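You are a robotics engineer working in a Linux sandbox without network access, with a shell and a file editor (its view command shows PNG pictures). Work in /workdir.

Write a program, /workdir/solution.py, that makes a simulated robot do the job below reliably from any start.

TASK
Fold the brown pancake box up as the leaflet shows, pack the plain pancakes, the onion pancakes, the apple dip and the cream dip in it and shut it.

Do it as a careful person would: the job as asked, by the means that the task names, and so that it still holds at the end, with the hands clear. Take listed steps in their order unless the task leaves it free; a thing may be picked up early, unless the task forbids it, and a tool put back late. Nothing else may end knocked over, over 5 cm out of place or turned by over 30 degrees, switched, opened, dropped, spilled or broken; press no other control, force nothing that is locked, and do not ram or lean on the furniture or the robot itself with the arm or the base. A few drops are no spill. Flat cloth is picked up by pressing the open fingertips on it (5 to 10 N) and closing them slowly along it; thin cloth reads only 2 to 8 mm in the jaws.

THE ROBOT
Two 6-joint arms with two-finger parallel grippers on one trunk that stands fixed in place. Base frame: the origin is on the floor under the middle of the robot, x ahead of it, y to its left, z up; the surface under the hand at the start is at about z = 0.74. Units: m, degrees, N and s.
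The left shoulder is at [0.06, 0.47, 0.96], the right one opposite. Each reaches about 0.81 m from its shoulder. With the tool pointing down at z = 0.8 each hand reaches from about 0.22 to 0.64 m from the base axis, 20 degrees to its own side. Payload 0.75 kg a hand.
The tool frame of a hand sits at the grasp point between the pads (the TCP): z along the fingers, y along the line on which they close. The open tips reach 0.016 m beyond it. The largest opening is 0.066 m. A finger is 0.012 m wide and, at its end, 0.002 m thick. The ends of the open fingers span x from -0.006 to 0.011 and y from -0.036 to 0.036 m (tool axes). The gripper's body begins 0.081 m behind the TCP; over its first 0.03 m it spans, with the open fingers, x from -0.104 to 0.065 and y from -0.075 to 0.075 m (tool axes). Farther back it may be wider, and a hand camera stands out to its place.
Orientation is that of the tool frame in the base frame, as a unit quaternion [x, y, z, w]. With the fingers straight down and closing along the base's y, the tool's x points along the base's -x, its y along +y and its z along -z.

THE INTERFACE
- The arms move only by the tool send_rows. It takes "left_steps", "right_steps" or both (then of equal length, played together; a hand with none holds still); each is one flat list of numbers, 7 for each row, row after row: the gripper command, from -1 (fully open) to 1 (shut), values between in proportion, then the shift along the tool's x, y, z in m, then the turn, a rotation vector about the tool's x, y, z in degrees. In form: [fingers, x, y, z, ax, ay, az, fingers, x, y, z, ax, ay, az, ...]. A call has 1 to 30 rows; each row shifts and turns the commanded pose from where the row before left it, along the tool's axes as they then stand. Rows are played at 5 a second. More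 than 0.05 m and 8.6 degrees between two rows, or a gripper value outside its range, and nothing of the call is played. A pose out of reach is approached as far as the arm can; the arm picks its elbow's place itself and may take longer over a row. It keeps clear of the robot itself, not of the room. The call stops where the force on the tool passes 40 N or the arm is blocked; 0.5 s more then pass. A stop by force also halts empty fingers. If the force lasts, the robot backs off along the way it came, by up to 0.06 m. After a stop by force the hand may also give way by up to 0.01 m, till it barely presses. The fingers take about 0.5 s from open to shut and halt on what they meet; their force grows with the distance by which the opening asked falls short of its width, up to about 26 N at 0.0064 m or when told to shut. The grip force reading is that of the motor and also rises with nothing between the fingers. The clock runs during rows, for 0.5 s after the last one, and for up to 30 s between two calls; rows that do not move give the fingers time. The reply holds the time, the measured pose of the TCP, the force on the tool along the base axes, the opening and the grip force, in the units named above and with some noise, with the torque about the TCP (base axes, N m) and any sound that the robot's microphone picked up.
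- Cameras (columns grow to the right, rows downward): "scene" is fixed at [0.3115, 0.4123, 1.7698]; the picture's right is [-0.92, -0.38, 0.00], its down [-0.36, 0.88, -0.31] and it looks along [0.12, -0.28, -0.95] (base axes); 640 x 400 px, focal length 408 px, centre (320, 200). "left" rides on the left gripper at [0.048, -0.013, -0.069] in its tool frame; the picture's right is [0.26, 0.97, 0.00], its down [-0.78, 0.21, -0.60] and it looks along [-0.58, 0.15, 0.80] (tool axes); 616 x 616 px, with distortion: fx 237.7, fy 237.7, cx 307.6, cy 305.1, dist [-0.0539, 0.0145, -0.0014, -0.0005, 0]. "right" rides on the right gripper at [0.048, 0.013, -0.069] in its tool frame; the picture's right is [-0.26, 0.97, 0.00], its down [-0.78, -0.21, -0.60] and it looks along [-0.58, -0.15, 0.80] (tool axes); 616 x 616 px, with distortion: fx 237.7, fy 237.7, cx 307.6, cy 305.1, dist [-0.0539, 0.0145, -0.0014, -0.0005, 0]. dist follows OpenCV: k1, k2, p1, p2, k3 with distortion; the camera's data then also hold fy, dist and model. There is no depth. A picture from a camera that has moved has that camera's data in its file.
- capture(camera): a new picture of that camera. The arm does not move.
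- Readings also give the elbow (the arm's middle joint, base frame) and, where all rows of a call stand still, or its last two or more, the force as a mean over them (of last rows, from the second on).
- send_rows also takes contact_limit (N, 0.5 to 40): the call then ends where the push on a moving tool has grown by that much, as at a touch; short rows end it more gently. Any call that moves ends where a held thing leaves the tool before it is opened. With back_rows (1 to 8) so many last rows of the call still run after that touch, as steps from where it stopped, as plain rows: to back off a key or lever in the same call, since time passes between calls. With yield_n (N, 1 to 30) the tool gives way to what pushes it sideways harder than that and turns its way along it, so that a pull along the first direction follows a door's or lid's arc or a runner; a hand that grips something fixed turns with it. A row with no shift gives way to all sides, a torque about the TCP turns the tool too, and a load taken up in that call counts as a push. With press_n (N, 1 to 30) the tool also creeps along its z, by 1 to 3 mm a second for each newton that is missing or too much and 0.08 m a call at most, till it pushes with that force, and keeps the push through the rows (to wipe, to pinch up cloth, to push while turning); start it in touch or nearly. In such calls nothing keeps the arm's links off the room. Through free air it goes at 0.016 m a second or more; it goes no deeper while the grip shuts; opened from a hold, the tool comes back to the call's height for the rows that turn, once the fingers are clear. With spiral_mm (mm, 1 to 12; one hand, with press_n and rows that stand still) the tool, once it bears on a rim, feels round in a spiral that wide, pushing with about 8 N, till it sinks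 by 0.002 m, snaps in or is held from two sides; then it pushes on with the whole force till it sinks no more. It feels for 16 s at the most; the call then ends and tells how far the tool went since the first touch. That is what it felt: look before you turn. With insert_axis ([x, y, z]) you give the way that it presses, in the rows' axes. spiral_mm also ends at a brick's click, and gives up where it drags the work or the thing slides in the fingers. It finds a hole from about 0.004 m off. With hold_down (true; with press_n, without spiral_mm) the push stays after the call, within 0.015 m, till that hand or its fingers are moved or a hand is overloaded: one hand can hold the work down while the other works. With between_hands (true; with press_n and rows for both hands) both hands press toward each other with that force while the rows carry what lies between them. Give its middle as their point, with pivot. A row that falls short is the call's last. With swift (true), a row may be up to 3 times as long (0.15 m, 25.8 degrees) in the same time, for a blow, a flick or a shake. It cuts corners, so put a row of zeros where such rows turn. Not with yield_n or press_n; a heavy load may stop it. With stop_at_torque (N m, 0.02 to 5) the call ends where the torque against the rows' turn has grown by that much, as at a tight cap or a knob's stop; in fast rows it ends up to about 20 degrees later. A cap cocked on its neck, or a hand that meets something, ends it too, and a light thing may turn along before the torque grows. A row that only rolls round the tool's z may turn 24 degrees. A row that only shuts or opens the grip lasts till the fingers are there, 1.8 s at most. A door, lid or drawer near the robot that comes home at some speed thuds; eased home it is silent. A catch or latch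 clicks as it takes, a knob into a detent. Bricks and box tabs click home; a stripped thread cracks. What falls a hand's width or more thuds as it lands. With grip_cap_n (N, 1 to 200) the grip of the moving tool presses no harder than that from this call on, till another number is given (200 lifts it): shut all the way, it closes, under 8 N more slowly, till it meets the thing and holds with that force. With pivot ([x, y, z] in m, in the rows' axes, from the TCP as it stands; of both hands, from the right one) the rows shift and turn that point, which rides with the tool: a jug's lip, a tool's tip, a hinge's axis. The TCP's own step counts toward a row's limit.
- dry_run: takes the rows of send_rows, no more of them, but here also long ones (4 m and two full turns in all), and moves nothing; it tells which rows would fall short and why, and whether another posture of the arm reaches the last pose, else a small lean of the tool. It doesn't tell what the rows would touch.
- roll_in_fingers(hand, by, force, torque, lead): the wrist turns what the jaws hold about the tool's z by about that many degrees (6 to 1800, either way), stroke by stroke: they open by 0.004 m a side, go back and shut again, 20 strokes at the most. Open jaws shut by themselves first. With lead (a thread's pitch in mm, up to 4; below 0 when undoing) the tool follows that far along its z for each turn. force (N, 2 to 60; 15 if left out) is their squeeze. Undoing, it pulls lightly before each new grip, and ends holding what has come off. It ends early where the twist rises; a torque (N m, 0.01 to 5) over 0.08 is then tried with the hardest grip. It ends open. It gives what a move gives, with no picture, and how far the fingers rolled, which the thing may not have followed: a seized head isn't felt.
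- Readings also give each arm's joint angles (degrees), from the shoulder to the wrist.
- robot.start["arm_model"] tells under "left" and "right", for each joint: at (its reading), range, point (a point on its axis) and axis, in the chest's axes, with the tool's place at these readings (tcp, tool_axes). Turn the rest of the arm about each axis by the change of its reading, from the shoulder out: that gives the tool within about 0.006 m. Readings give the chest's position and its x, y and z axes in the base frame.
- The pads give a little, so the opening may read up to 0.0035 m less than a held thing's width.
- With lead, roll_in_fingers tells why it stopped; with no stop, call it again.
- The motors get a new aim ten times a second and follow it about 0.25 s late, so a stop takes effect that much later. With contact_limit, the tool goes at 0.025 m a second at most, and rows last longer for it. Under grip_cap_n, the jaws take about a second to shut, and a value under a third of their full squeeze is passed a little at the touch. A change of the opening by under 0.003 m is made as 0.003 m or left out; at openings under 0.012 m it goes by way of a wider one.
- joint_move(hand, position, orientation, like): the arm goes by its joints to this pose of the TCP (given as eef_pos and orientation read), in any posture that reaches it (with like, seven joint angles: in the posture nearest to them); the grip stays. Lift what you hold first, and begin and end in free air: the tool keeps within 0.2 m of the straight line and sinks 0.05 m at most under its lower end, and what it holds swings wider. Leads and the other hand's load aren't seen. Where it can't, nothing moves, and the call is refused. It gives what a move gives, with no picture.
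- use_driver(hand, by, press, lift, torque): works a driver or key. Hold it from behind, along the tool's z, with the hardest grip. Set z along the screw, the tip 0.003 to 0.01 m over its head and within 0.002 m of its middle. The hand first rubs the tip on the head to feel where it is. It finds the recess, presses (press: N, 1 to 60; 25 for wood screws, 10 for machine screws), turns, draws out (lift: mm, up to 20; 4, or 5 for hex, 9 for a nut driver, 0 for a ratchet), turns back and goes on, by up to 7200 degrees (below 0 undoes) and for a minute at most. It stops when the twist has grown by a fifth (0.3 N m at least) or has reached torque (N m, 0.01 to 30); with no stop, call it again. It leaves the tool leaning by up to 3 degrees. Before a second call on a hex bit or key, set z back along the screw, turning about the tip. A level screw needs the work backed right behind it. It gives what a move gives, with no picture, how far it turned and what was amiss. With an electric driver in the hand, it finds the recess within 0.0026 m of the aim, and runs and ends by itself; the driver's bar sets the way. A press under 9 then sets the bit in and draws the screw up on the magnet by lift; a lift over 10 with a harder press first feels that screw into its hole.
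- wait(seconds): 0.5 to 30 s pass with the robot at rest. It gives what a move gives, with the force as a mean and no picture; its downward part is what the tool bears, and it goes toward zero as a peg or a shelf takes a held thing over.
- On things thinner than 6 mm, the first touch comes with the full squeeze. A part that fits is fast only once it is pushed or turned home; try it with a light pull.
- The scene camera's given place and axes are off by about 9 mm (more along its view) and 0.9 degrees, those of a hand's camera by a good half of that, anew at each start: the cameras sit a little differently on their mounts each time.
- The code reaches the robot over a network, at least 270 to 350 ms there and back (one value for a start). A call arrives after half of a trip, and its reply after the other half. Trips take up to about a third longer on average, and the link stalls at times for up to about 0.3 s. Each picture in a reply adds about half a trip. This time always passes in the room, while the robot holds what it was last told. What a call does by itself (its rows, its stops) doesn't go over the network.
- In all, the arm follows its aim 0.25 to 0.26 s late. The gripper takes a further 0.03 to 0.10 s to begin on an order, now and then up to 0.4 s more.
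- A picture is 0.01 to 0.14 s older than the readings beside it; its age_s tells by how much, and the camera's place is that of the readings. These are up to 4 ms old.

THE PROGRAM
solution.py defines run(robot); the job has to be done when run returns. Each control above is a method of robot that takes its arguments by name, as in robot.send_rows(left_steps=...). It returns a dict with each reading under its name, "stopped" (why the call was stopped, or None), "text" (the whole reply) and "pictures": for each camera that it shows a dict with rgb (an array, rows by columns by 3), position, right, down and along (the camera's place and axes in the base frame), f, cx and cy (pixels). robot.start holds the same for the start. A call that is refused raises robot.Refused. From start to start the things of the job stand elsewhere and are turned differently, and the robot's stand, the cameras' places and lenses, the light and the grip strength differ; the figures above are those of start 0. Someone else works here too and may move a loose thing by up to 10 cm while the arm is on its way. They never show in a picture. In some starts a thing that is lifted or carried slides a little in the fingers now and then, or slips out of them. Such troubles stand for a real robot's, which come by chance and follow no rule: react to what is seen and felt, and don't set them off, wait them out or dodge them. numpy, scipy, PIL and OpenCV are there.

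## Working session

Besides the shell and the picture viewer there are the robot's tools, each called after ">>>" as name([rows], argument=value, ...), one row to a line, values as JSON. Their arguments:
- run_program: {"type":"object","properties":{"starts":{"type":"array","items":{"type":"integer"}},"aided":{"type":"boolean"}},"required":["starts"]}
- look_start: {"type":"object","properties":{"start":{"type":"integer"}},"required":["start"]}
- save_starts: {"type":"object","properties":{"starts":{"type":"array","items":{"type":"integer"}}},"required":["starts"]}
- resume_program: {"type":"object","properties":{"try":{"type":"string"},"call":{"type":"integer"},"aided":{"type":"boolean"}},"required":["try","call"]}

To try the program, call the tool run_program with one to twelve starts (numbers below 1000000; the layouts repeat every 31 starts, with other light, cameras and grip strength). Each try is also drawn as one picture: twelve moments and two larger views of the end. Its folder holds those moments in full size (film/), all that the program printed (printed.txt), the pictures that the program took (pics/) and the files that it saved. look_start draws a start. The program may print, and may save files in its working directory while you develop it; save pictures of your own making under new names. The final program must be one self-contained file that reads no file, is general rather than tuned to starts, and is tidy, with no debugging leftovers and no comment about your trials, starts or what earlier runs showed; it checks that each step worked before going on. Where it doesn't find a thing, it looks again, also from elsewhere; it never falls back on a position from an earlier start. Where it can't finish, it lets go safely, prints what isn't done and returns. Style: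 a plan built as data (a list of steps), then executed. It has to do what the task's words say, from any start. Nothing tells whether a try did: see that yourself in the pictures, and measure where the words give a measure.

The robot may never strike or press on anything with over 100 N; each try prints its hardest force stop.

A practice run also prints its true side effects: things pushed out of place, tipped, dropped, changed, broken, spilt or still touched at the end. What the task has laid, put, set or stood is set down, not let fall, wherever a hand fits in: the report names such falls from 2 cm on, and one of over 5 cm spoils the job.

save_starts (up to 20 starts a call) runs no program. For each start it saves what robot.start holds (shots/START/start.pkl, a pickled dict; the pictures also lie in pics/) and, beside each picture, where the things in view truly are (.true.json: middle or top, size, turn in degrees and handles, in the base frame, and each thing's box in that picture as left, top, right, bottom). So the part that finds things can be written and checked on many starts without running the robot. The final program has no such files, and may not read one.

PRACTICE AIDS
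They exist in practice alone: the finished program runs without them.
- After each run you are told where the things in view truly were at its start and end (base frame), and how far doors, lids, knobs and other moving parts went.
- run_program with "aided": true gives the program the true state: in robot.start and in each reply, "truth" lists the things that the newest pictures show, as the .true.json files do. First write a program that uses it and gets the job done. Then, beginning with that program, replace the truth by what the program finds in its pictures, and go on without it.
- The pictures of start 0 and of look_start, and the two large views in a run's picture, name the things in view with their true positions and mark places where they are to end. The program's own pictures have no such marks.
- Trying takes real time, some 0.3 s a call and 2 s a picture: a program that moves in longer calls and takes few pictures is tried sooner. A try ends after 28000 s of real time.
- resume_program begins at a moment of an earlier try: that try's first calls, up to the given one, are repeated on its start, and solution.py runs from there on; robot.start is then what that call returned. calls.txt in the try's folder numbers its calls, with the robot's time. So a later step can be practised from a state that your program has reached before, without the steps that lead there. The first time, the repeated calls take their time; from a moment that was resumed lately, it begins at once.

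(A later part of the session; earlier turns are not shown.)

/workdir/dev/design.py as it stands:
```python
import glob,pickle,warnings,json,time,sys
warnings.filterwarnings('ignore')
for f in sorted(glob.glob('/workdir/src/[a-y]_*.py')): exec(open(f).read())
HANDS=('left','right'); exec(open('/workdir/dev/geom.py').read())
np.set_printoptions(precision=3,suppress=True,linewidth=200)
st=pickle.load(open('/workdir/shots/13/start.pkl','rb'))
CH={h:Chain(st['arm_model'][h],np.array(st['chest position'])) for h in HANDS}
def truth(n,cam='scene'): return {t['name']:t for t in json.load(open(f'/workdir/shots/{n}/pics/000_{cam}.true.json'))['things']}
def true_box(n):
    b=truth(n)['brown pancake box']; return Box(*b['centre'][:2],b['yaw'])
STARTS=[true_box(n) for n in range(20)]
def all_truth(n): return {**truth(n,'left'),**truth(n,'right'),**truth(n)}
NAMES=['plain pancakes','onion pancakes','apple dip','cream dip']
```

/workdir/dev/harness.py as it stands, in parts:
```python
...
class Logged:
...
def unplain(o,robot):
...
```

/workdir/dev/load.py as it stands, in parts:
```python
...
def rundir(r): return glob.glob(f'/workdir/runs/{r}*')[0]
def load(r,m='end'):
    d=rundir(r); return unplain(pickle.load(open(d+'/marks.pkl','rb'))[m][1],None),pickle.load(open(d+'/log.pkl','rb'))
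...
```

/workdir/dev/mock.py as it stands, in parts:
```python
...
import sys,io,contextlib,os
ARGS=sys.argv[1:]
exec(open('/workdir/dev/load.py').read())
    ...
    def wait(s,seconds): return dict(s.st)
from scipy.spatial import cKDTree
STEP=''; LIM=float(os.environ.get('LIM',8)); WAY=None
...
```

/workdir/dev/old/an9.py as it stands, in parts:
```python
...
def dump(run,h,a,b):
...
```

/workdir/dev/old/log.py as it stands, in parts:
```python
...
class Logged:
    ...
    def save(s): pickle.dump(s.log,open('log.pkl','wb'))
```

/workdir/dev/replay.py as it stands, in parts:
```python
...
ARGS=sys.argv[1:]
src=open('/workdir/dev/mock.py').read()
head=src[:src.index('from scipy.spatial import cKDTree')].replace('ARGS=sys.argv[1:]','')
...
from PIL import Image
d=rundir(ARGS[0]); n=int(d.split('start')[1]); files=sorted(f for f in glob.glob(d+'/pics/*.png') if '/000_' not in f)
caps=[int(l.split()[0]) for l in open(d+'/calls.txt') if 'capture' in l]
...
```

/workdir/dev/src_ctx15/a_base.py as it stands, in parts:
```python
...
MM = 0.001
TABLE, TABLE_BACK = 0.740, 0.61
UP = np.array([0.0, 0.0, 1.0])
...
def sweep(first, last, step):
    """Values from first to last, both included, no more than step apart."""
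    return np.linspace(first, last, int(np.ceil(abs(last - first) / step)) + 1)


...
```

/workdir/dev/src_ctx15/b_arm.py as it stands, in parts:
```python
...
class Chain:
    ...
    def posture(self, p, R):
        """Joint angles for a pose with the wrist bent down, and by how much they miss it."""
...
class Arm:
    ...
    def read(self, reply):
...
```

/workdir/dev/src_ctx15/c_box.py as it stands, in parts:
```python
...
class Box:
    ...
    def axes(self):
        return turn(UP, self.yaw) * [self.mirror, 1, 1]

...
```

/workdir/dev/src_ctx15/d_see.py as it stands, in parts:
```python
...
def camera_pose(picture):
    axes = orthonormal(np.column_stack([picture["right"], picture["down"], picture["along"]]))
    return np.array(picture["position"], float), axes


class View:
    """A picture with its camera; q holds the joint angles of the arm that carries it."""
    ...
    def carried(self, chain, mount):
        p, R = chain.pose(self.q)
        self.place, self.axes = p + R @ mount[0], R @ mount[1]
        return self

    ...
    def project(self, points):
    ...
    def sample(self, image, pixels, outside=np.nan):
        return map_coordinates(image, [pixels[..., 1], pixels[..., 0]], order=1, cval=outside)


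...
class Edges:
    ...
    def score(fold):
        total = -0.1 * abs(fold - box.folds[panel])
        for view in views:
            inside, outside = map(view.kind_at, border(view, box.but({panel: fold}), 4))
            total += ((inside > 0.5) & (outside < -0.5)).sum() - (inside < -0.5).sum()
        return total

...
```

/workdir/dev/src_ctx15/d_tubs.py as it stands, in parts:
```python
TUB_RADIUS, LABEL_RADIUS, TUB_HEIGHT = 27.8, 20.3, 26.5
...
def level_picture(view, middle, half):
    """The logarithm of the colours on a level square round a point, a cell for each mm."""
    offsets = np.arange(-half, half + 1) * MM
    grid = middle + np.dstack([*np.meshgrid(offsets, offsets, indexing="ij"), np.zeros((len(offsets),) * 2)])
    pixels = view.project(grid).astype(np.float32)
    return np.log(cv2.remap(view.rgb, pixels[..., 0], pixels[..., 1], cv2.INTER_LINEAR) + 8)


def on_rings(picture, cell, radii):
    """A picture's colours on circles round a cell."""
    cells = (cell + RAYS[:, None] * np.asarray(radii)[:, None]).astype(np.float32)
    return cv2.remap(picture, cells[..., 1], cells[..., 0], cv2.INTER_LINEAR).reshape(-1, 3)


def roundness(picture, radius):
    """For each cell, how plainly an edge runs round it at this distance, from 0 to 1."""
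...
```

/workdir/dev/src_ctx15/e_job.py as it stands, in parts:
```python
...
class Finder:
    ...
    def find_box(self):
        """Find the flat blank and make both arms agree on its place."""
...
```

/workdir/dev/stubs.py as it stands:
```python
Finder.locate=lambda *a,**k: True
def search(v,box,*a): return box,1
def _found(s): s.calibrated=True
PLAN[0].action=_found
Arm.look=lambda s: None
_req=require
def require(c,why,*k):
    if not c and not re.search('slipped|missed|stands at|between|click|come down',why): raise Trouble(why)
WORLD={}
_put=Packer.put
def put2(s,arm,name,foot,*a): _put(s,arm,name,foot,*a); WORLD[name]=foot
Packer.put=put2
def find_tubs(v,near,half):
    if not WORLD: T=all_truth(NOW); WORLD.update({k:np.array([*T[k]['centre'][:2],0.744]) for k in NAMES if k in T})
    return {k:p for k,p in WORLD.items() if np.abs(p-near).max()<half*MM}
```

```bash
cd /workdir; cat src/d_tubs.py src/g_pack.py; ls runs/099_start113/pics | grep png | tail -42 | tr '\n' ' '
```

```text
TUB_RADIUS, LABEL_RADIUS, TUB_HEIGHT = 27.8, 20.3, 26.5
RAYS = np.array([heading(azimuth)[:2] for azimuth in range(0, 360, 10)])
# Blue over green at each thing's edge, compared with its white label, as a logarithm.
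TINTS = {"plain pancakes": 0.04, "onion pancakes": -0.24, "apple dip": -0.5, "cream dip": 0.55}


def level_picture(view, middle, half):
    """The logarithm of the colours on a level square round a point, a cell for each mm."""
    offsets = np.arange(-half, half + 1) * MM
    grid = middle + np.dstack([*np.meshgrid(offsets, offsets, indexing="ij"), np.zeros((len(offsets),) * 2)])
    pixels = view.project(grid).astype(np.float32)
    return np.log(cv2.remap(view.rgb, pixels[..., 0], pixels[..., 1], cv2.INTER_LINEAR) + 8)


def on_rings(picture, cell, radii):
    """A picture's colours on circles round a cell."""
    cells = (cell + RAYS[:, None] * np.asarray(radii)[:, None]).astype(np.float32)
    return cv2.remap(picture, cells[..., 1], cells[..., 0], cv2.INTER_LINEAR).reshape(-1, 3)


def roundness(picture, radius):
    """For each cell, how plainly an edge runs round it at this distance, from 0 to 1."""
    rows, columns = np.gradient(cv2.GaussianBlur(picture, (0, 0), 1.0), axis=(0, 1))
    score = 0
    for ray in RAYS:
        across = np.linalg.norm(rows * ray[0] + columns * ray[1], axis=2)
        along = np.linalg.norm(rows * ray[1] - columns * ray[0], axis=2)
        edge = np.maximum(across - along, 0) / (across + 0.05)
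        score += cv2.warpAffine(edge, np.c_[np.eye(2), -radius * ray[::-1]], edge.shape)
    return score / len(RAYS)


def find_tubs(view, near, half):
    """The foot of each tub that stands within half mm of a point and as high as it, by name."""
    picture = level_picture(view, near + UP * TUB_HEIGHT * MM, half + 32)
    rim = roundness(picture, TUB_RADIUS)
    score = rim + 0.5 * roundness(picture, LABEL_RADIUS)
    peaks = np.argwhere((score == cv2.dilate(score, np.ones((41, 41), np.uint8))) & (score > 0.6) & (rim > 0.42))
    found = {}
    for cell in sorted(peaks, key=lambda cell: score[tuple(cell)]):
        label = np.percentile(on_rings(picture, cell, [9, 12, 15]), 70, axis=0)
        _, green, blue = np.median(on_rings(picture, cell, [24]), 0) - label
        if label.mean() > 4.5 and abs(label[0] - label[1]) < 0.35:
            name = min(TINTS, key=lambda name: abs(TINTS[name] - blue + green))
            found[name] = near + np.r_[cell - half - 32, 0] * MM
    return found


# ---------------------------------------------------------------- packing

COUNTER = Box(0.425, 0.205, -86)  # where the box is filled and shut
HANDOVER = np.array([0.287, 0.12, TABLE])  # where a tub is left for the hand that stows it
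PLACES = {"plain pancakes": (-35, 35), "onion pancakes": (35, 35), "apple dip": (-35, -29), "cream dip": (35, -29)}
TRAY_LOOKS = [(0.42, -0.14), (0.31, -0.14), (0.52, -0.17), (0.40, -0.28), (0.36, -0.02)]
TRAY_FLOOR, TRAY_RIM, CARRY_HEIGHT = 4, 13, 78  # mm
SOFT_GRIP = 4  # N
STAND_FRONT, STAND_TOP = 0.178, 0.85  # the space that the robot keeps clear round its stand
SWINGS = sorted(range(-180, 180, 20), key=abs)
# Points on an open hand, in tool axes: the fingers, their rail and the two cameras.
HAND = MM * np.array(
    [(2.5 + x * (5 + 25 * k), side * y, 16 - 66 * k)
     for k in np.linspace(0, 1, 12) for x in (-1, 0, 1) for y in (33, 34.5 + 25.5 * k) for side in (-1, 1)]
    + [(x, y, -81) for x in (-25, 25) for y in range(-75, 76, 25)]
    + [(x, y, -68) for x in (40, 65) for y in (-28, 0, 28)]
    + [(x, y, z) for x in (-104, -82, -60) for y in (-25, 0, 25) for z in (-150, -125, -100)])


def tub_grasp(foot, axes, gap=FULL_GAP):
    return Pose(foot + UP * 0.018, axes, gap, PAD)


class Packer(Folder):
    def tub_views(self):
        """Pictures, taken as they are needed, of the tray and round it, the table before the box, and its inside."""
        for x, y in TRAY_LOOKS:
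            view = self.right.look_from(Pose([x, y, 0.96], pointing(10, 85, -90), FULL_GAP))
            yield view, np.array([x, y, TABLE + TRAY_FLOOR * MM])
        self.right.travel(REST["right"])
        self.left.travel(self.left.goal.aloft(220))
        views = [self.left.look_from(Pose([0.29, y, 0.96], pointing(-80, 85, -90), FULL_GAP)) for y in (0.30, 0.20)]
        for view in views + self.overviews():
            yield view, self.box.at(20, -100, 2)

    def look_for(self, name):
        if name not in self.tubs:
            for view, middle in self.tub_views():
                self.tubs.update(find_tubs(view, middle, 200))
                print("tubs", self.tubs)  # dev
                if name in self.tubs:
                    break
        require(name in self.tubs, f"the {name} is not to be found")
        return self.tubs[name]

    def spot(self, view, name):
        """The foot of a tub that still stands about where it was last seen."""
        near = self.tubs.pop(name)
        found = find_tubs(view, near, 120)
        require(name in found, f"the {name} is no longer there")
        self.tubs[name] = found[name]
        print("spot", name, found[name], round(np.linalg.norm(found[name] - near) / MM))  # dev
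        require(np.linalg.norm(found[name] - near) < 15 * MM, f"the {name} has been moved")
        return found[name]

    def place_of(self, name):
        return self.box.at(*PLACES[name], CARD)

    def packed(self, name):
        return np.linalg.norm(self.look_for(name) - self.place_of(name)) < 15 * MM

    def room(self, pose, name):
        """By how many mm an open hand stays clear of the stand, the tray, the box and all tubs but one."""
        points = HAND @ pose.axes.T + pose.tcp
        gaps = [np.maximum(points[:, 0] - STAND_FRONT, points[:, 2] - STAND_TOP) / MM,
                (points[:, 2] - TABLE) / MM - TRAY_RIM * (HAND[:, 2] < -0.03)]
        for foot in (foot for other, foot in self.tubs.items() if other != name):
            x, y, z = (points - foot).T / MM
            gaps.append(np.maximum(np.hypot(x, y) - TUB_RADIUS, z - TUB_HEIGHT))
        for panel, (*_, outline) in PANELS.items():
            R, t = self.box.placing(panel)
            local = (points - t) @ R / MM
            gaps.append(np.maximum([*np.min(outline, 0), 0] - local, local - [*np.max(outline, 0), CARD]).max(1))
        return np.min(gaps)

    def free_grasp(self, arm, name, foot, choices):
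        """The first of these hand axes that lets an arm get at a tub with ease, else the best that will just do."""
        best, least = None, 0
        for axes in choices:
            poses = [tub_grasp(foot, axes).backed(mm) for mm in (0, 40, 90)]
            ease = min(self.room(pose, name) for pose in poses)
            ease = ease if ease < least else min(ease, arm.slack(*poses) + 2)
            if ease > 3.5:
                return axes
            if ease > least:
                best, least = axes, ease
        return best

    def pick(self, arm, name, axes):
        """Come down on a tub, looking twice on the way, and take it softly by its sides."""
        grasp = tub_grasp(self.spot(arm.look_from(tub_grasp(self.tubs[name], axes).backed(90)), name), axes)
        arm.move(grasp.backed(90), grasp.backed(40), step=14, rest=2)
        self.spot(arm.look(), name)
        foot = self.tubs.pop(name)
        arm.move(tub_grasp(foot, axes), step=6, rest=1)
        say("around", arm)
        require(arm.miss[2] < 6 * MM, f"a finger has come down on something beside the {name}")
        arm.grip(0, rows=5, cap=SOFT_GRIP)
        say("gripped", arm)
        require(arm.opening > 40, f"the {name} was missed")
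        self.carried = (arm, name, foot, axes)

    def put(self, arm, name, foot, axes, height=CARRY_HEIGHT, *via):
        """Carry a tub at this height and set it down."""
        grasp = tub_grasp(foot, axes, 0)
        up, above = arm.goal.aloft(height + 18), grasp.aloft(height + 18)
        for poses, step in [([up], 10), ([above.but(shift=shift) for shift in via] + [above], 18),
                            ([grasp.but(shift=UP * 0.014)], 9)]:
            arm.move(*poses, step=step, rest=1, laden=True)
            say("carry", arm)
            require(arm.opening > 40, f"the {name} slipped from the fingers")
        arm.move(grasp.but(shift=-UP * 0.001), step=3, rest=1)
        say("down", arm)
        arm.grip(61.5)
        self.carried, self.tubs[name] = None, foot
        arm.move(arm.goal.backed(90), step=12, rest=1)
        say("off", arm)

    def fetch(self, name):
        """The right hand takes a tub from wherever it stands and leaves it before the box."""
        def bearing(foot):
            x, y = foot[:2] - arm.chain.points[0, :2]
            return np.degrees(np.arctan2(y, x))

        arm, foot = self.right, self.tubs[name]
        along, across, _ = self.box.local(foot)
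        require(along > SIDE_CREASE or across < -WALL_CREASE, f"the {name} is out of reach")
        dip = ramp(np.linalg.norm(foot[:2] - arm.chain.points[0, :2]), [0.50, 0.62, 0.70], [76, 70, 55])
        aside = ramp(foot[0], [0.36, 0.44], [0, 1]) * ramp(foot[1], [-0.08, 0], [0, 25])
        axes = self.free_grasp(arm, name, foot, (pointing(bearing(foot) - aside + swing, dip, -90)
                                                 for dip in (dip, dip - 7, dip - 14, 90, 105, 120) for swing in SWINGS))
        require(axes is not None, f"there is no getting at the {name}")
        onto = self.free_grasp(arm, name, HANDOVER, (turn(UP, bearing(HANDOVER) - bearing(foot) + aside + swing) @ axes
                                                     for swing in SWINGS))
        require(onto is not None, f"there is no setting the {name} down before the box")
        self.pick(arm, name, axes)
        self.put(arm, name, HANDOVER, onto, 42, flat(20, -85))

    @property
    def beside_box(self):
        return Pose(self.box.at(-120, -70, 150), self.box.pointing(0, 90, 0), FULL_GAP)

    def stowing_axes(self, name):
        """The left hand's axes for taking a tub as it has to be held in the box (or None), and for setting it down."""
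        foot, onto = self.tubs[name], self.box.pointing(0, 90, 0, 25 * (PLACES[name][1] > 0))
        angle = 80 * (self.box.local(foot)[1] < -WALL_CREASE)
        return self.free_grasp(self.left, name, foot, (turn(UP, angle + swing) @ onto for swing in SWINGS[:9])), onto

    def stow(self, name):
        """The left hand sets a tub into its place in the box."""
        self.inspect()
        arm, (axes, onto) = self.left, self.stowing_axes(name)
        require(axes is not None, f"there is no getting at the {name}")
        arm.travel(self.beside_box)
        self.pick(arm, name, axes)
        self.put(arm, name, self.place_of(name), onto)
        self.tubs = {other: foot for other, foot in self.tubs.items() if not self.packed(other)}
        self.tubs.update(find_tubs(arm.look(), self.box.at(0, 0, CARD), 100))
        print("in box", {n: self.box.local(p)[:2] for n, p in self.tubs.items()})  # dev
        arm.travel(self.beside_box)

    def pack(self, name):
        self.move_box(COUNTER)
        if self.packed(name):
            return
        if self.tubs[name][1] < HANDOVER[1] - 40 * MM or self.stowing_axes(name)[0] is None:
            self.fetch(name)
        self.right.travel(REST["right"])
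        self.stow(name)
        require(self.packed(name), f"the {name} is not in its place in the box")

    def count_tubs(self):
        for name in PLACES:
            require(self.packed(name), f"the {name} is not in its place in the box")
439_left.png 448_left.png 450_left.png 453_left.png 455_left.png 457_right.png 459_right.png 461_right.png 463_right.png 465_right.png 469_left.png 471_left.png 475_left.png 484_left.png 486_left.png 489_left.png 491_left.png 493_right.png 496_right.png 498_right.png 501_right.png 503_right.png 507_left.png 509_left.png 513_left.png 515_left.png 526_left.png 528_left.png 531_left.png 533_left.png 535_right.png 537_right.png 539_right.png 542_right.png 544_right.png 547_left.png 549_left.png 553_left.png 563_left.png 565_left.png 568_left.png 570_left.png 
```

View /workdir/runs/099_start113/film.png

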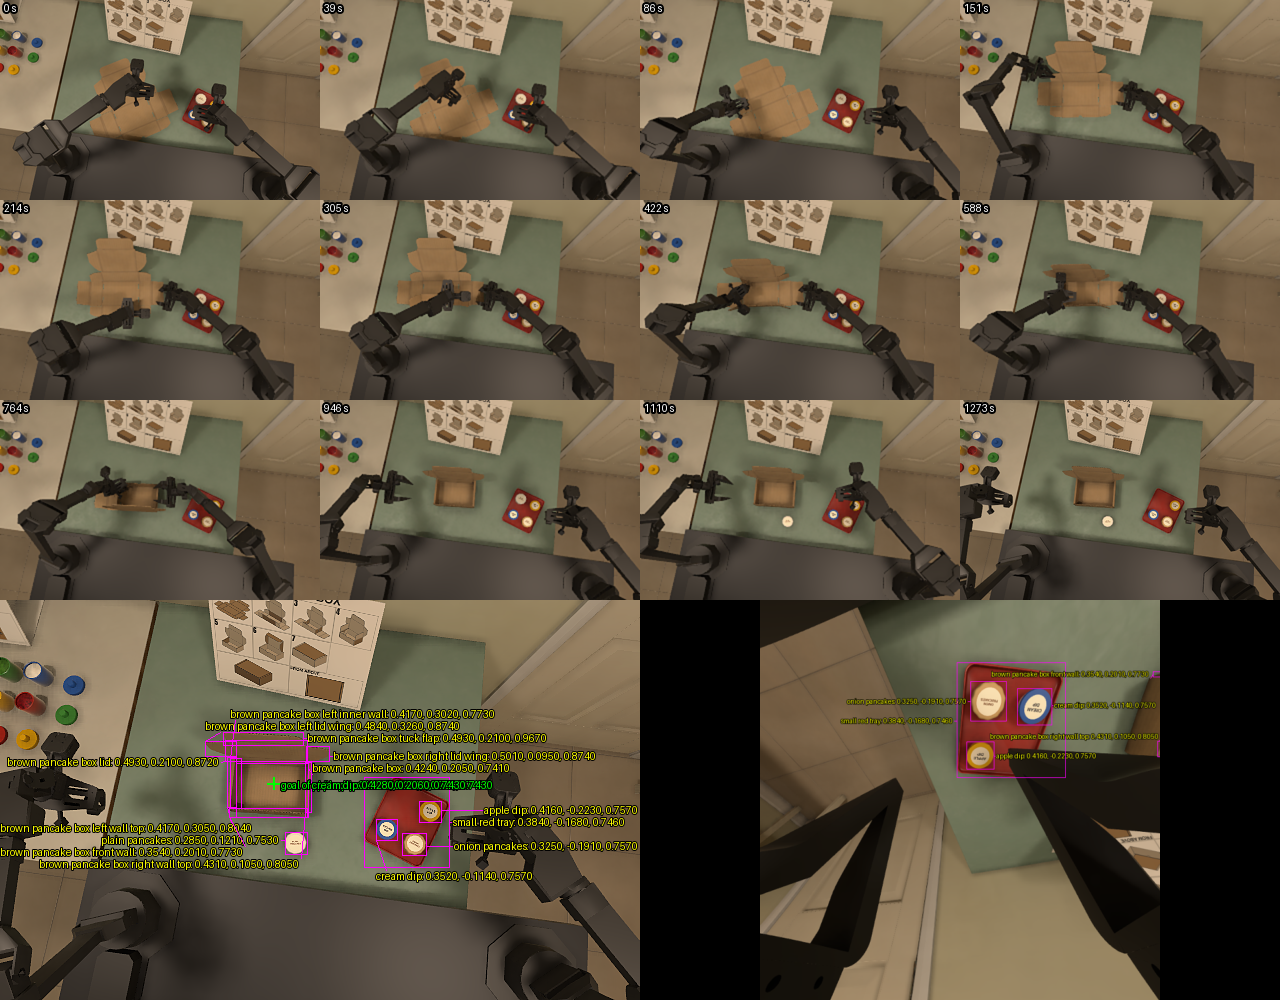

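>>> save_starts(starts=[113])

```text
shots/113: start.pkl, pics/000_scene.true.json, pics/000_right.true.json, pics/000_left.true.json
```

```bash
cd /workdir && ls runs/099_start113/pics | grep png | tail -60 | tr '\n' ' '; python3 - <<'EOF'
from PIL import Image
d='/workdir/runs/099_start113/pics/'
ns=['439_left','475_left','513_left','515_left','553_left','547_left']
W=Image.new('RGB',(462*3,462*2))
for i,n in enumerate(ns): W.paste(Image.open(d+n+'.png').resize((462,462)),(i%3*462,i//3*462))
W.save('/workdir/pics/t113.png')
EOF
```

```text
286_left.png 288_left.png 302_left.png 304_left.png 310_left.png 319_left.png 321_left.png 339_left.png 341_left.png 397_left.png 399_left.png 412_left.png 415_left.png 417_right.png 419_right.png 421_right.png 432_left.png 434_left.png 439_left.png 448_left.png 450_left.png 453_left.png 455_left.png 457_right.png 459_right.png 461_right.png 463_right.png 465_right.png 469_left.png 471_left.png 475_left.png 484_left.png 486_left.png 489_left.png 491_left.png 493_right.png 496_right.png 498_right.png 501_right.png 503_right.png 507_left.png 509_left.png 513_left.png 515_left.png 526_left.png 528_left.png 531_left.png 533_left.png 535_right.png 537_right.png 539_right.png 542_right.png 544_right.png 547_left.png 549_left.png 553_left.png 563_left.png 565_left.png 568_left.png 570_left.png 
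```

View /workdir/pics/t113.png

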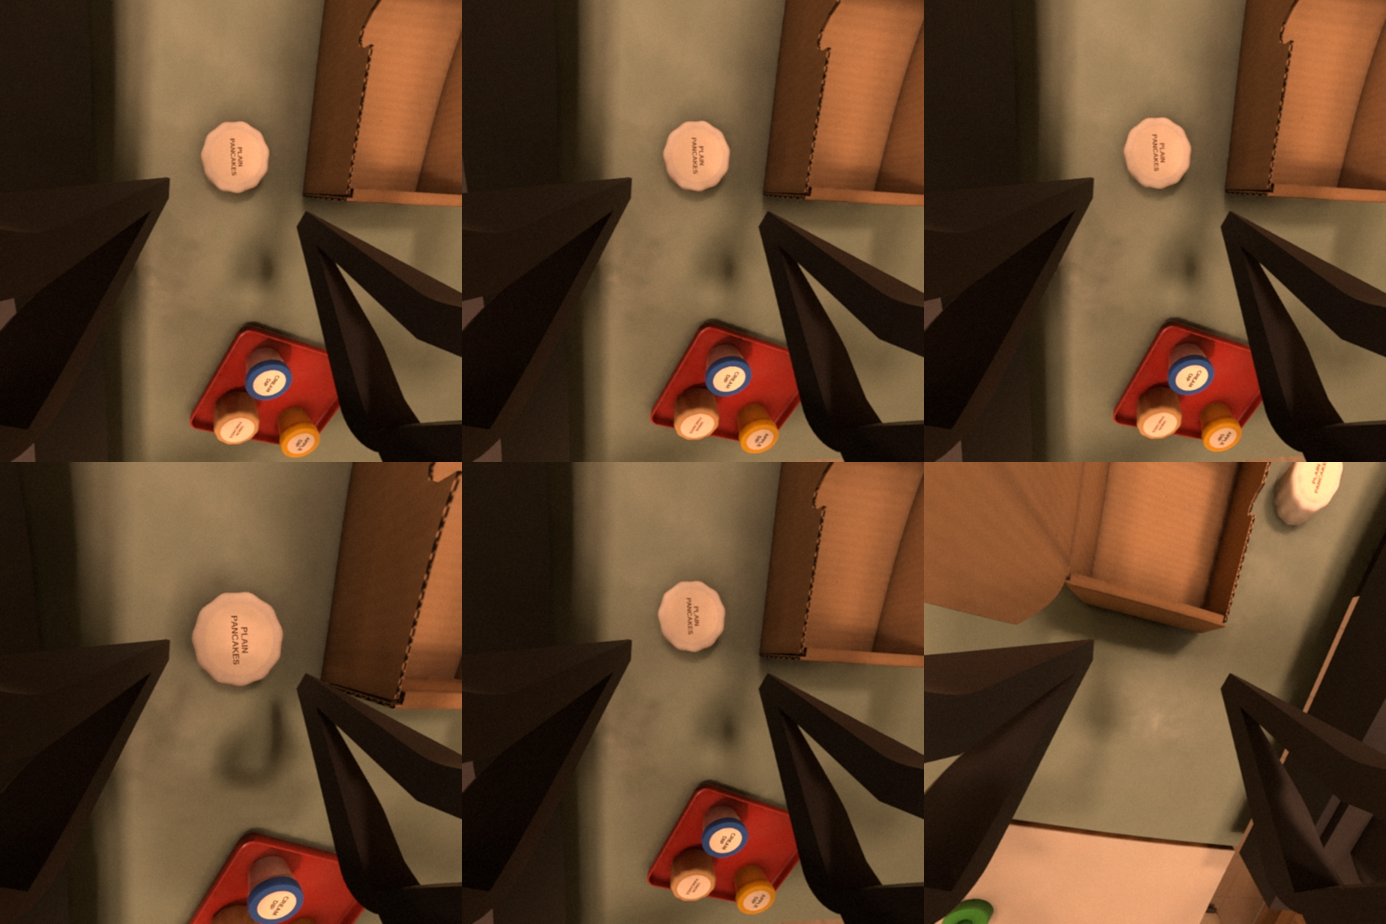

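```bash
cd /workdir && cat dev/load.py | head -30; ls dev | tr '\n' ' '; cat > dev/t113.py <<'EOF'
exec(open('/workdir/dev/load.py').read())
import json
from PIL import Image
d='/workdir/runs/099_start113/pics/'
for n in ['439_left','475_left','513_left','515_left','553_left','453_left','455_left','419_right']:
    p=json.load(open(d+n+'.json')); p['rgb']=np.array(Image.open(d+n+'.png').convert('RGB')); v=View(p)
    near=np.array([0.287,0.12,TABLE]) if 'left' in n else np.array([0.443,-0.146,0.744]); half=120
    picture = level_picture(v, near + UP * TUB_HEIGHT * MM, half + 32)
    rim = roundness(picture, TUB_RADIUS); score = rim + 0.5 * roundness(picture, LABEL_RADIUS)
    peaks = np.argwhere((score == cv2.dilate(score, np.ones((41, 41), np.uint8))) & (score > 0.45))
    for cell in peaks:
        label = np.percentile(on_rings(picture, cell, [9, 12, 15]), 70, axis=0)
        _, green, blue = np.median(on_rings(picture, cell, [24]), 0) - label
        print(n,cell-half-32,'score %.2f rim %.2f'%(score[tuple(cell)],rim[tuple(cell)]),'label',label.round(2),'r-g %.2f'%(label[0]-label[1]),'tint %.2f'%(blue-green))
EOF
python3 dev/t113.py
```

```text
exec(open('/workdir/dev/design.py').read())
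STATE=None; exec(open('/workdir/dev/harness.py').read()); np.set_printoptions(precision=3)
def rundir(r): return glob.glob(f'/workdir/runs/{r}*')[0]
def load(r,m='end'):
    d=rundir(r); return unplain(pickle.load(open(d+'/marks.pkl','rb'))[m][1],None),pickle.load(open(d+'/log.pkl','rb'))
def views(job,log,h):
    out=[]; a=getattr(job,h)
    for i,(n,kw,r) in enumerate(log):
        if h+'_eef_pos' in r: a.read(r); last=r
        if n=='capture' and kw['camera']==h:
            class R_:
                def capture(camera): return r
            a.robot=R_; v=a.look(); v.raw=r['pictures'][h]['rgb']; v.opening=a.opening; v.truth=last.get('truth'); v.call=i; out.append(v)
    return out
budget.py calls.py cam.py design.py flags.sh flat.py geom.py harness.py jerr.py load.py margin.py margin2.py mock.py mont.py old ov.py reach2.py rect.py replay.py src_ctx10 src_ctx13 src_ctx14 src_ctx15 stubs.py sub.py t_acc.py t_acc2.py t_blank.py t_ear.py t_ear2.py t_ear3.py t_ear4.py t_fold.py t_lid.py t_loc.py t_lost.py t_search.py t_tub.py t_v.py t_w.py tint.py 439_left [3 6] score 0.69 rim 0.65 label [5.56 5.2  4.87] r-g 0.35 tint 0.03
475_left [3 6] score 0.69 rim 0.65 label [5.54 5.18 4.85] r-g 0.36 tint 0.04
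513_left [3 6] score 0.70 rim 0.67 label [5.56 5.21 4.87] r-g 0.35 tint 0.04
515_left [3 6] score 0.65 rim 0.60 label [5.52 5.16 4.83] r-g 0.36 tint 0.02
553_left [3 6] score 0.69 rim 0.66 label [5.45 5.1  4.76] r-g 0.35 tint 0.04
453_left [ 9 31] score 0.50 rim 0.37 label [5.17 4.83 4.5 ] r-g 0.34 tint -0.03
455_left [-12  -3] score 0.72 rim 0.69 label [5.57 5.35 5.01] r-g 0.22 tint 0.04
455_left [ 3 36] score 0.51 rim 0.37 label [5.02 4.7  4.35] r-g 0.33 tint -0.06
419_right [-96  19] score 0.95 rim 0.57 label [5.57 5.53 5.34] r-g 0.04 tint 0.50
419_right [-26 -90] score 1.22 rim 0.79 label [5.04 4.92 4.68] r-g 0.11 tint -1.48
419_right [ -3 -11] score 0.83 rim 0.78 label [5.31 5.21 5.  ] r-g 0.10 tint 0.04
```

```bash
cd /workdir && ls shots | wc -l; ls runs | tail -45 | tr '\n' ' '; cat dev/t_tub.py | head -50; cat dev/tint.py | head -30; nproc
```

```text
26
059_start2 060_start9 061_start1 062_start11 063_start18 064_start18 065_start18 066_start18 067_start18 068_start12 069_start20 070_start21 071_start52 072_start22 072_start23 072_start24 073_start25 074_start26 074_start27 075_start28 077_start28 078_start28 079_start28 080_start28 081_start28 082_start29 082_start30 084_start29 085_start29 086_start29 087_start29 088_start29 089_start32 089_start59 090_start54 090_start55 092_start54 093_start54 094_start54 095_start54 096_start54 097_start54 098_start54 099_start113 099_start116 exec(open('/workdir/dev/load.py').read())
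rows=[]
def test(tag,v,T,near,half,off=(0,0),tol=45):
    for foot,rim,sc,lab,edge in find_tubs(v,near,half):
        ks=[k for k in NAMES if k in T]
        k=min(ks,key=lambda k:np.linalg.norm(foot[:2]+off-T[k]['centre'][:2])) if ks else None
        d=(foot[:2]+off-T[k]['centre'][:2])/MM if ks else np.array([99,99])
        rows.append((tag,k if np.linalg.norm(d)<tol else '-',d,rim,sc,lab,edge))
for n in range(20):
    s=pickle.load(open(f'/workdir/shots/{n}/start.pkl','rb')); test(f's{n}',View(s['pictures']['right']),all_truth(n),np.array([0.45,-0.15,0.744]),200)
j,log=load('047_start13')
for h in HANDS:
    for v in views(j,log,h):
        T={t['name']:t for t in (log[v.call][2].get('truth') or v.truth or [])}
        c=v.place+v.axes[:,2]*0.1; test(f'{h[0]}{v.call}',v,T,np.array([c[0],c[1],0.743]),130,np.array([0.0062,-0.0046]),12)
pickle.dump(rows,open('/tmp/rows.pkl','wb'))
for k in NAMES+['-']:
    R=[r for r in rows if r[1]==k]; f=lambda g:np.percentile([g(r) for r in R],[0,5,50,95,100]).round(2)
    print(k,len(R),'rim',f(lambda r:r[3]),'sc',f(lambda r:r[4]),'\n  lum',f(lambda r:r[5].mean()),'r-g',f(lambda r:r[5][0]-r[5][1]),'b-g',f(lambda r:r[5][2]-r[5][1]),'\n  tint',f(lambda r:r[6][2]-r[6][0]),'eg',f(lambda r:r[6][1]))
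for r in sorted([r for r in rows if r[1]=='-'],key=lambda r:-r[4])[:14]: print(r[0],r[2].round(),round(r[3],2),round(r[4],2),r[5].round(1),r[6].round(2))
print([(r[0],r[1][:2],tuple(r[2].round().astype(int).tolist())) for r in rows if r[1]!='-' and r[0][0]!='s'])
exec(open('/workdir/dev/load.py').read())
import sys
def cands(view, near, half):
    picture = level_picture(view, near + UP * TUB_HEIGHT * MM, half + 32)
    rim = roundness(picture, TUB_RADIUS)
    score = rim + 0.5 * roundness(picture, LABEL_RADIUS)
    peaks = np.argwhere((score == cv2.dilate(score, np.ones((41, 41), np.uint8))) & (score > 0.5) & (rim > 0.38))
    out=[]
    for cell in peaks:
        label = np.percentile(on_rings(picture, cell, [9, 12, 15]), 70, axis=0)
        d = np.median(on_rings(picture, cell, [24]), 0) - label
        out.append((near + np.r_[cell - half - 32, 0] * MM, score[tuple(cell)], rim[tuple(cell)], label, d, picture[max(cell[0]-32,0):cell[0]+33, max(cell[1]-32,0):cell[1]+33]))
    return out
rows=[]
for run in sys.argv[1:]:
    try:
        d=rundir(run); marks=pickle.load(open(d+'/marks.pkl','rb'))
        m=[k for k in marks if k.rstrip("'") in('26','27','28','29','30','end')]
        job,log=load(run,m[0])
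    except Exception as e:
        print(run,'skip',e); continue
    for h in('left','right'):
        for v in views(job,log,h):
            if h=='right' and v.call<45 or v.call>len(log)-260 :
                near=np.array([0.40,0.05,TABLE+0.003])
                for c in cands(v,near,250):
                    rows.append((run,h,v.call,*c))
    print(run,len(rows),flush=True)
pickle.dump(rows,open('/tmp/tint.pkl','wb'))
2
```

```bash
cd /workdir && cat > dev/tubset.py <<'EOF'
# tubset.py runs... : calibrated views of the packing phase -> /tmp/tubset/RUN.pkl (file, place, axes)
import sys,os
RUNS=sys.argv[1:]; ARGS=[]
src=open('/workdir/dev/mock.py').read()
exec(src[:src.index('from scipy.spatial import cKDTree')].replace('ARGS=sys.argv[1:]',''))
from PIL import Image
os.makedirs('/tmp/tubset',exist_ok=True)
def pic(f):
    p=json.load(open(f[:-3]+'json')); p['rgb']=np.array(Image.open(f).convert('RGB')); return p
def say(*a): pass
for run in RUNS:
    d=rundir(run); n=int(d.split('start')[1]); files=sorted(f for f in glob.glob(d+'/pics/*.png') if '/000_' not in f)
    try:
        if os.path.exists(d+'/marks.pkl'): J=unplain(pickle.load(open(d+'/marks.pkl','rb'))['1'][1],None)
        else:
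            class Replay(Mock):
                k=0
                def capture(s,camera):
                    f=files[s.k]; s.k+=1; return dict(stopped=None,pictures={camera:pic(f)})
            J=TOP()(Logged(Replay(pickle.load(open(f'/workdir/shots/{n}/start.pkl','rb'))),0))
            with contextlib.redirect_stdout(io.StringIO()): J.find_box()
    except Exception as e: print(run,'skip',repr(e)[:80]); continue
    rights=[i for i,f in enumerate(files) if 'right' in f.split('/')[-1]][6:]
    out=[]
    if rights:
        for f in files[rights[0]:]:
            h=f.split('_')[-1][:-4]
            if h=='scene': continue
            a=getattr(J,h); p=pic(f); place,axes=camera_pose(p); R=axes@a.told_mount[1].T; t=place-R@a.told_mount[0]
            q,m=a.told.posture(t,R); v=View(p,q).carried(a.chain,a.mount); out.append((f,v.place,v.axes))
    pickle.dump(out,open(f'/tmp/tubset/{run}.pkl','wb')); print(run,len(out),flush=True)
EOF
ls shots | tr '\n' ' '; time python3 dev/tubset.py 061_start1 062_start11 065_start18 068_start12 069_start20 070_start21 071_start52 072_start22 072_start23 072_start24 073_start25 074_start26 074_start27 082_start29 082_start30 090_start54 090_start55 099_start113 089_start32 089_start59 099_start116
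```

```text
0 1 10 11 113 12 13 14 15 16 17 18 19 2 28 29 3 30 4 5 54 55 6 7 8 9 061_start1 0
062_start11 0
065_start18 skip KeyError('1')
068_start12 0
069_start20 0
070_start21 0
071_start52 0
072_start22 0
072_start23 skip KeyError('1')
072_start24 skip KeyError('1')
073_start25 0
074_start26 0
074_start27 0
082_start29 43
082_start30 41
090_start54 70
090_start55 50
099_start113 47
089_start32 skip FileNotFoundError(2, 'No such file or directory')
089_start59 skip FileNotFoundError(2, 'No such file or directory')
099_start116 skip FileNotFoundError(2, 'No such file or directory')
real	0m54.675s
user	0m50.402s
sys	0m0.650s
```

>>> save_starts(starts=[32,59,116,301,302,303,304,305,306,307,308,309,310,311,312,313,314,315,316,317])

```text
shots/32: start.pkl, pics/000_scene.true.json, pics/000_right.true.json, pics/000_left.true.json
shots/59: start.pkl, pics/000_scene.true.json, pics/000_right.true.json, pics/000_left.true.json
shots/116: start.pkl, pics/000_scene.true.json, pics/000_right.true.json, pics/000_left.true.json
shots/301: start.pkl, pics/000_scene.true.json, pics/000_right.true.json, pics/000_left.true.json
shots/302: start.pkl, pics/000_scene.true.json, pics/000_right.true.json, pics/000_left.true.json
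shots/303: start.pkl, pics/000_scene.true.json, pics/000_right.true.json, pics/000_left.true.json
shots/304: start.pkl, pics/000_scene.true.json, pics/000_right.true.json, pics/000_left.true.json
shots/305: start.pkl, pics/000_scene.true.json, pics/000_right.true.json, pics/000_left.true.json
shots/306: start.pkl, pics/000_scene.true.json, pics/000_right.true.json, pics/000_left.true.json
shots/307: start.pkl, pics/000_scene.true.json, pics/000_right.true.json, pics/000_left.true.json
shots/308: start.pkl, pics/000_scene.true.json, pics/000_right.true.json, pics/000_left.true.json
shots/309: start.pkl, pics/000_scene.true.json, pics/000_right.true.json, pics/000_left.true.json
shots/310: start.pkl, pics/000_scene.true.json, pics/000_right.true.json, pics/000_left.true.json
shots/311: start.pkl, pics/000_scene.true.json, pics/000_right.true.json, pics/000_left.true.json
shots/312: start.pkl, pics/000_scene.true.json, pics/000_right.true.json, pics/000_left.true.json
shots/313: start.pkl, pics/000_scene.true.json, pics/000_right.true.json, pics/000_left.true.json
shots/314: start.pkl, pics/000_scene.true.json, pics/000_right.true.json, pics/000_left.true.json
shots/315: start.pkl, pics/000_scene.true.json, pics/000_right.true.json, pics/000_left.true.json
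shots/316: start.pkl, pics/000_scene.true.json, pics/000_right.true.json, pics/000_left.true.json
shots/317: start.pkl, pics/000_scene.true.json, pics/000_right.true.json, pics/000_left.true.json
```

```bash
cd /workdir && python3 dev/tubset.py 089_start32 089_start59 099_start116; ls runs/074_start26/pics | wc -l; ls -la runs/0[67]*/log.pkl | awk '{print $5,$9}'; cat > dev/cast.py <<'EOF'
exec(open('/workdir/dev/load.py').read())
import os
rows=[]
for n in sorted(map(int,os.listdir('/workdir/shots'))):
    s=pickle.load(open(f'/workdir/shots/{n}/start.pkl','rb')); line=[n]
    for cam in ('left','right','scene'):
        v=View(s['pictures'][cam])
        px=v.project(np.stack(np.meshgrid(sweep(0.26, 0.6, 0.01), sweep(-0.25, 0.65, 0.01), TABLE), -1)).reshape(-1,2)
        c=np.stack([v.sample(v.rgb[...,k],px,0) for k in range(3)],1); light=c.mean(1); ok=light>0.6*np.percentile(light[light>0],80)
        L=np.log(c[ok]+8); rg=L[:,0]-L[:,1]; t=L[rg<np.percentile(rg,20)]
        line+=[np.median(t[:,0]-t[:,1]),np.median(t[:,2]-t[:,1]),np.median(t[:,1])]
    rows.append(line)
A=np.array(rows)
for k,name in enumerate(['L r-g','L b-g','L g','R r-g','R b-g','R g','S r-g','S b-g','S g']):
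    print(name,np.percentile(A[:,k+1],[0,10,50,90,100]).round(2),'argmax',int(A[A[:,k+1].argmax(),0]),'argmin',int(A[A[:,k+1].argmin(),0]),'s113 %.2f'%A[A[:,0]==113][0,k+1])
EOF
python3 dev/cast.py
```

```text
089_start32 61
089_start59 52
099_start116 54
0
6458 runs/064_start18/log.pkl
120319 runs/066_start18/log.pkl
257767 runs/067_start18/log.pkl
1381787 runs/077_start28/log.pkl
1376726 runs/078_start28/log.pkl
148325 runs/079_start28/log.pkl
L r-g [-0.13 -0.07 -0.03  0.    0.19] argmax 113 argmin 10 s113 0.19
L b-g [-0.36 -0.25 -0.21 -0.18 -0.14] argmax 10 argmin 113 s113 -0.36
L g [4.7  4.81 4.92 5.03 5.09] argmax 18 argmin 1 s113 4.85
R r-g [-0.09 -0.06 -0.03  0.01  0.03] argmax 307 argmin 28 s113 -0.07
R b-g [-0.28 -0.25 -0.22 -0.19 -0.16] argmax 303 argmin 307 s113 -0.23
R g [4.65 4.72 4.87 5.02 5.1 ] argmax 306 argmin 308 s113 4.83
S r-g [-0.1  -0.08 -0.03 -0.    0.03] argmax 5 argmin 12 s113 -0.03
S b-g [-0.25 -0.24 -0.22 -0.18 -0.15] argmax 12 argmin 30 s113 -0.24
S g [4.66 4.74 4.89 5.04 5.12] argmax 3 argmin 1 s113 4.82ls: cannot access 'runs/074_start26/pics': No such file or directory
```

```bash
cd /workdir && cat > dev/tubstat.py <<'EOF'
exec(open('/workdir/dev/load.py').read())
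from PIL import Image
from multiprocessing import Pool
def one(item):
    run,(f,place,axes)=item
    p=json.load(open(f[:-3]+'json')); p['rgb']=np.array(Image.open(f).convert('RGB')); v=View(p); v.place,v.axes=place,axes
    px=v.project(np.stack(np.meshgrid(sweep(0.26, 0.6, 0.01), sweep(-0.25, 0.65, 0.01), TABLE), -1)).reshape(-1,2)
    red,light=v.sample(v.redness,px,0),v.sample(v.light,px,0)
    if not (light>0).any(): return []
    dark=0.4*np.percentile(light[light>0],80); table=np.percentile(red[light>1.5*dark],10)
    near=np.array([np.clip(place[0],0.33,0.45),place[1],TABLE+0.003]); half=200
    picture = level_picture(v, near + UP * TUB_HEIGHT * MM, half + 32)
    rim = roundness(picture, TUB_RADIUS); score = rim + 0.5 * roundness(picture, LABEL_RADIUS)
    peaks = np.argwhere((score == cv2.dilate(score, np.ones((41, 41), np.uint8))) & (score > 0.45)); out=[]
    for cell in peaks:
        label = np.percentile(on_rings(picture, cell, [9, 12, 15]), 70, axis=0)
        edge = np.median(on_rings(picture, cell, [24]), 0) - label
        foot=near+np.r_[cell-half-32,0]*MM
        crop=np.exp(cv2.getRectSubPix(picture,(81,81),(float(cell[1]),float(cell[0]))))-8
        out.append(dict(run=run,f=f.split('/')[-1],foot=foot,score=score[tuple(cell)],rim=rim[tuple(cell)],label=label,edge=edge,table=table,lit=dark/0.4,crop=np.clip(crop,0,255).astype(np.uint8),dist=np.linalg.norm(foot-place)))
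    return out
items=[(f.split('/')[-1][:-4],it) for f in sorted(glob.glob('/tmp/tubset/*.pkl')) for it in pickle.load(open(f,'rb'))]
with Pool(2) as P: R=sum(P.map(one,items),[])
pickle.dump(R,open('/tmp/tubstat.pkl','wb')); print(len(items),len(R))
for run in sorted({r['run'] for r in R}):
    for h in HANDS:
        S=[r for r in R if r['run']==run and h in r['f']]; G=[r for r in S if r['score']>0.75]
        if G: print(run,h,len(S),len(G),'table',np.percentile([r['table'] for r in S],[0,50,100]).round(3),'label r-g',np.percentile([r['label'][0]-r['label'][1] for r in G],[0,50,100]).round(2),'lum',np.percentile([r['label'].mean() for r in G],[0,50,100]).round(2))
EOF
time OMP_NUM_THREADS=1 python3 dev/tubstat.py
```

```text
418 996
082_start29 left 86 58 table [-0.013 -0.012 -0.01 ] label r-g [0.01 0.09 0.15] lum [5.25 5.46 5.51]
082_start29 right 26 21 table [0.004 0.006 0.007] label r-g [0.09 0.19 0.2 ] lum [5.   5.19 5.42]
082_start30 left 86 59 table [-0.003 -0.001  0.001] label r-g [0.11 0.14 0.18] lum [5.09 5.31 5.42]
082_start30 right 29 19 table [-0.015 -0.013 -0.013] label r-g [0.1  0.14 0.14] lum [5.   5.19 5.36]
089_start32 left 120 73 table [-0.01  -0.008 -0.004] label r-g [0.02 0.08 0.16] lum [5.03 5.3  5.43]
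089_start32 right 38 29 table [-0.013 -0.012 -0.011] label r-g [-0.    0.11  0.15] lum [5.06 5.35 5.56]
089_start59 left 95 71 table [-0.003 -0.002 -0.   ] label r-g [-0.    0.06  0.16] lum [5.3  5.44 5.54]
089_start59 right 29 22 table [0.002 0.003 0.004] label r-g [0.01 0.15 0.19] lum [5.06 5.35 5.51]
090_start54 left 143 122 table [-0.029 -0.026 -0.023] label r-g [-0.04 -0.03  0.11] lum [5.12 5.38 5.48]
090_start54 right 28 20 table [-0.002 -0.001  0.001] label r-g [0.   0.08 0.17] lum [5.29 5.44 5.52]
090_start55 left 84 63 table [-0.013 -0.011 -0.009] label r-g [0.11 0.13 0.15] lum [5.07 5.33 5.42]
090_start55 right 31 25 table [-0.02  -0.018 -0.018] label r-g [0.08 0.11 0.12] lum [4.98 5.17 5.44]
099_start113 left 26 8 table [0.074 0.075 0.076] label r-g [0.16 0.31 0.36] lum [5.1  5.25 5.35]
099_start113 right 54 44 table [-0.024 -0.023 -0.022] label r-g [0.   0.11 0.11] lum [4.87 5.33 5.5 ]
099_start116 left 87 67 table [-0.     0.001  0.002] label r-g [-0.    0.1   0.18] lum [5.18 5.43 5.52]
099_start116 right 34 24 table [-0.007 -0.005 -0.003] label r-g [0.   0.1  0.17] lum [5.14 5.42 5.51]
real	3m29.181s
user	5m44.416s
sys	1m0.172s
```

```bash
cd /workdir && cat > dev/tubmont.py <<'EOF'
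import pickle,numpy as np,cv2
R=pickle.load(open('/tmp/tubstat.pkl','rb'))
for r in R: r['rel']=r['label'][0]-r['label'][1]-3*r['table']; r['tint']=r['edge'][2]-r['edge'][1]
S=sorted([r for r in R if r['score']<0.72 and r['rim']>0.36 and r['score']>0.5],key=lambda r:r['rel'])
print(len(S), 'high', len([r for r in R if r['score']>=0.72]), np.percentile([r['rel'] for r in R if r['score']>=0.72],[0,1,50,99,100]).round(2))
C=15; W=np.zeros(((len(S)+C-1)//C*104,C*92,3),np.uint8)
for i,r in enumerate(S):
    y,x=i//C*104,i%C*92; W[y:y+81,x:x+81]=r['crop']
    cv2.putText(W,'%.2f %.2f'%(r['score'],r['rim']),(x,y+90),0,0.36,(255,255,255)); cv2.putText(W,'%.2f %.1f'%(r['rel'],r['label'].mean()),(x,y+101),0,0.36,(255,255,0))
cv2.imwrite('/workdir/pics/tubmont.png',W[...,::-1])
EOF
python3 dev/tubmont.py
```

```text
121 high 741 [-0.06  0.    0.13  0.18  0.19]
```

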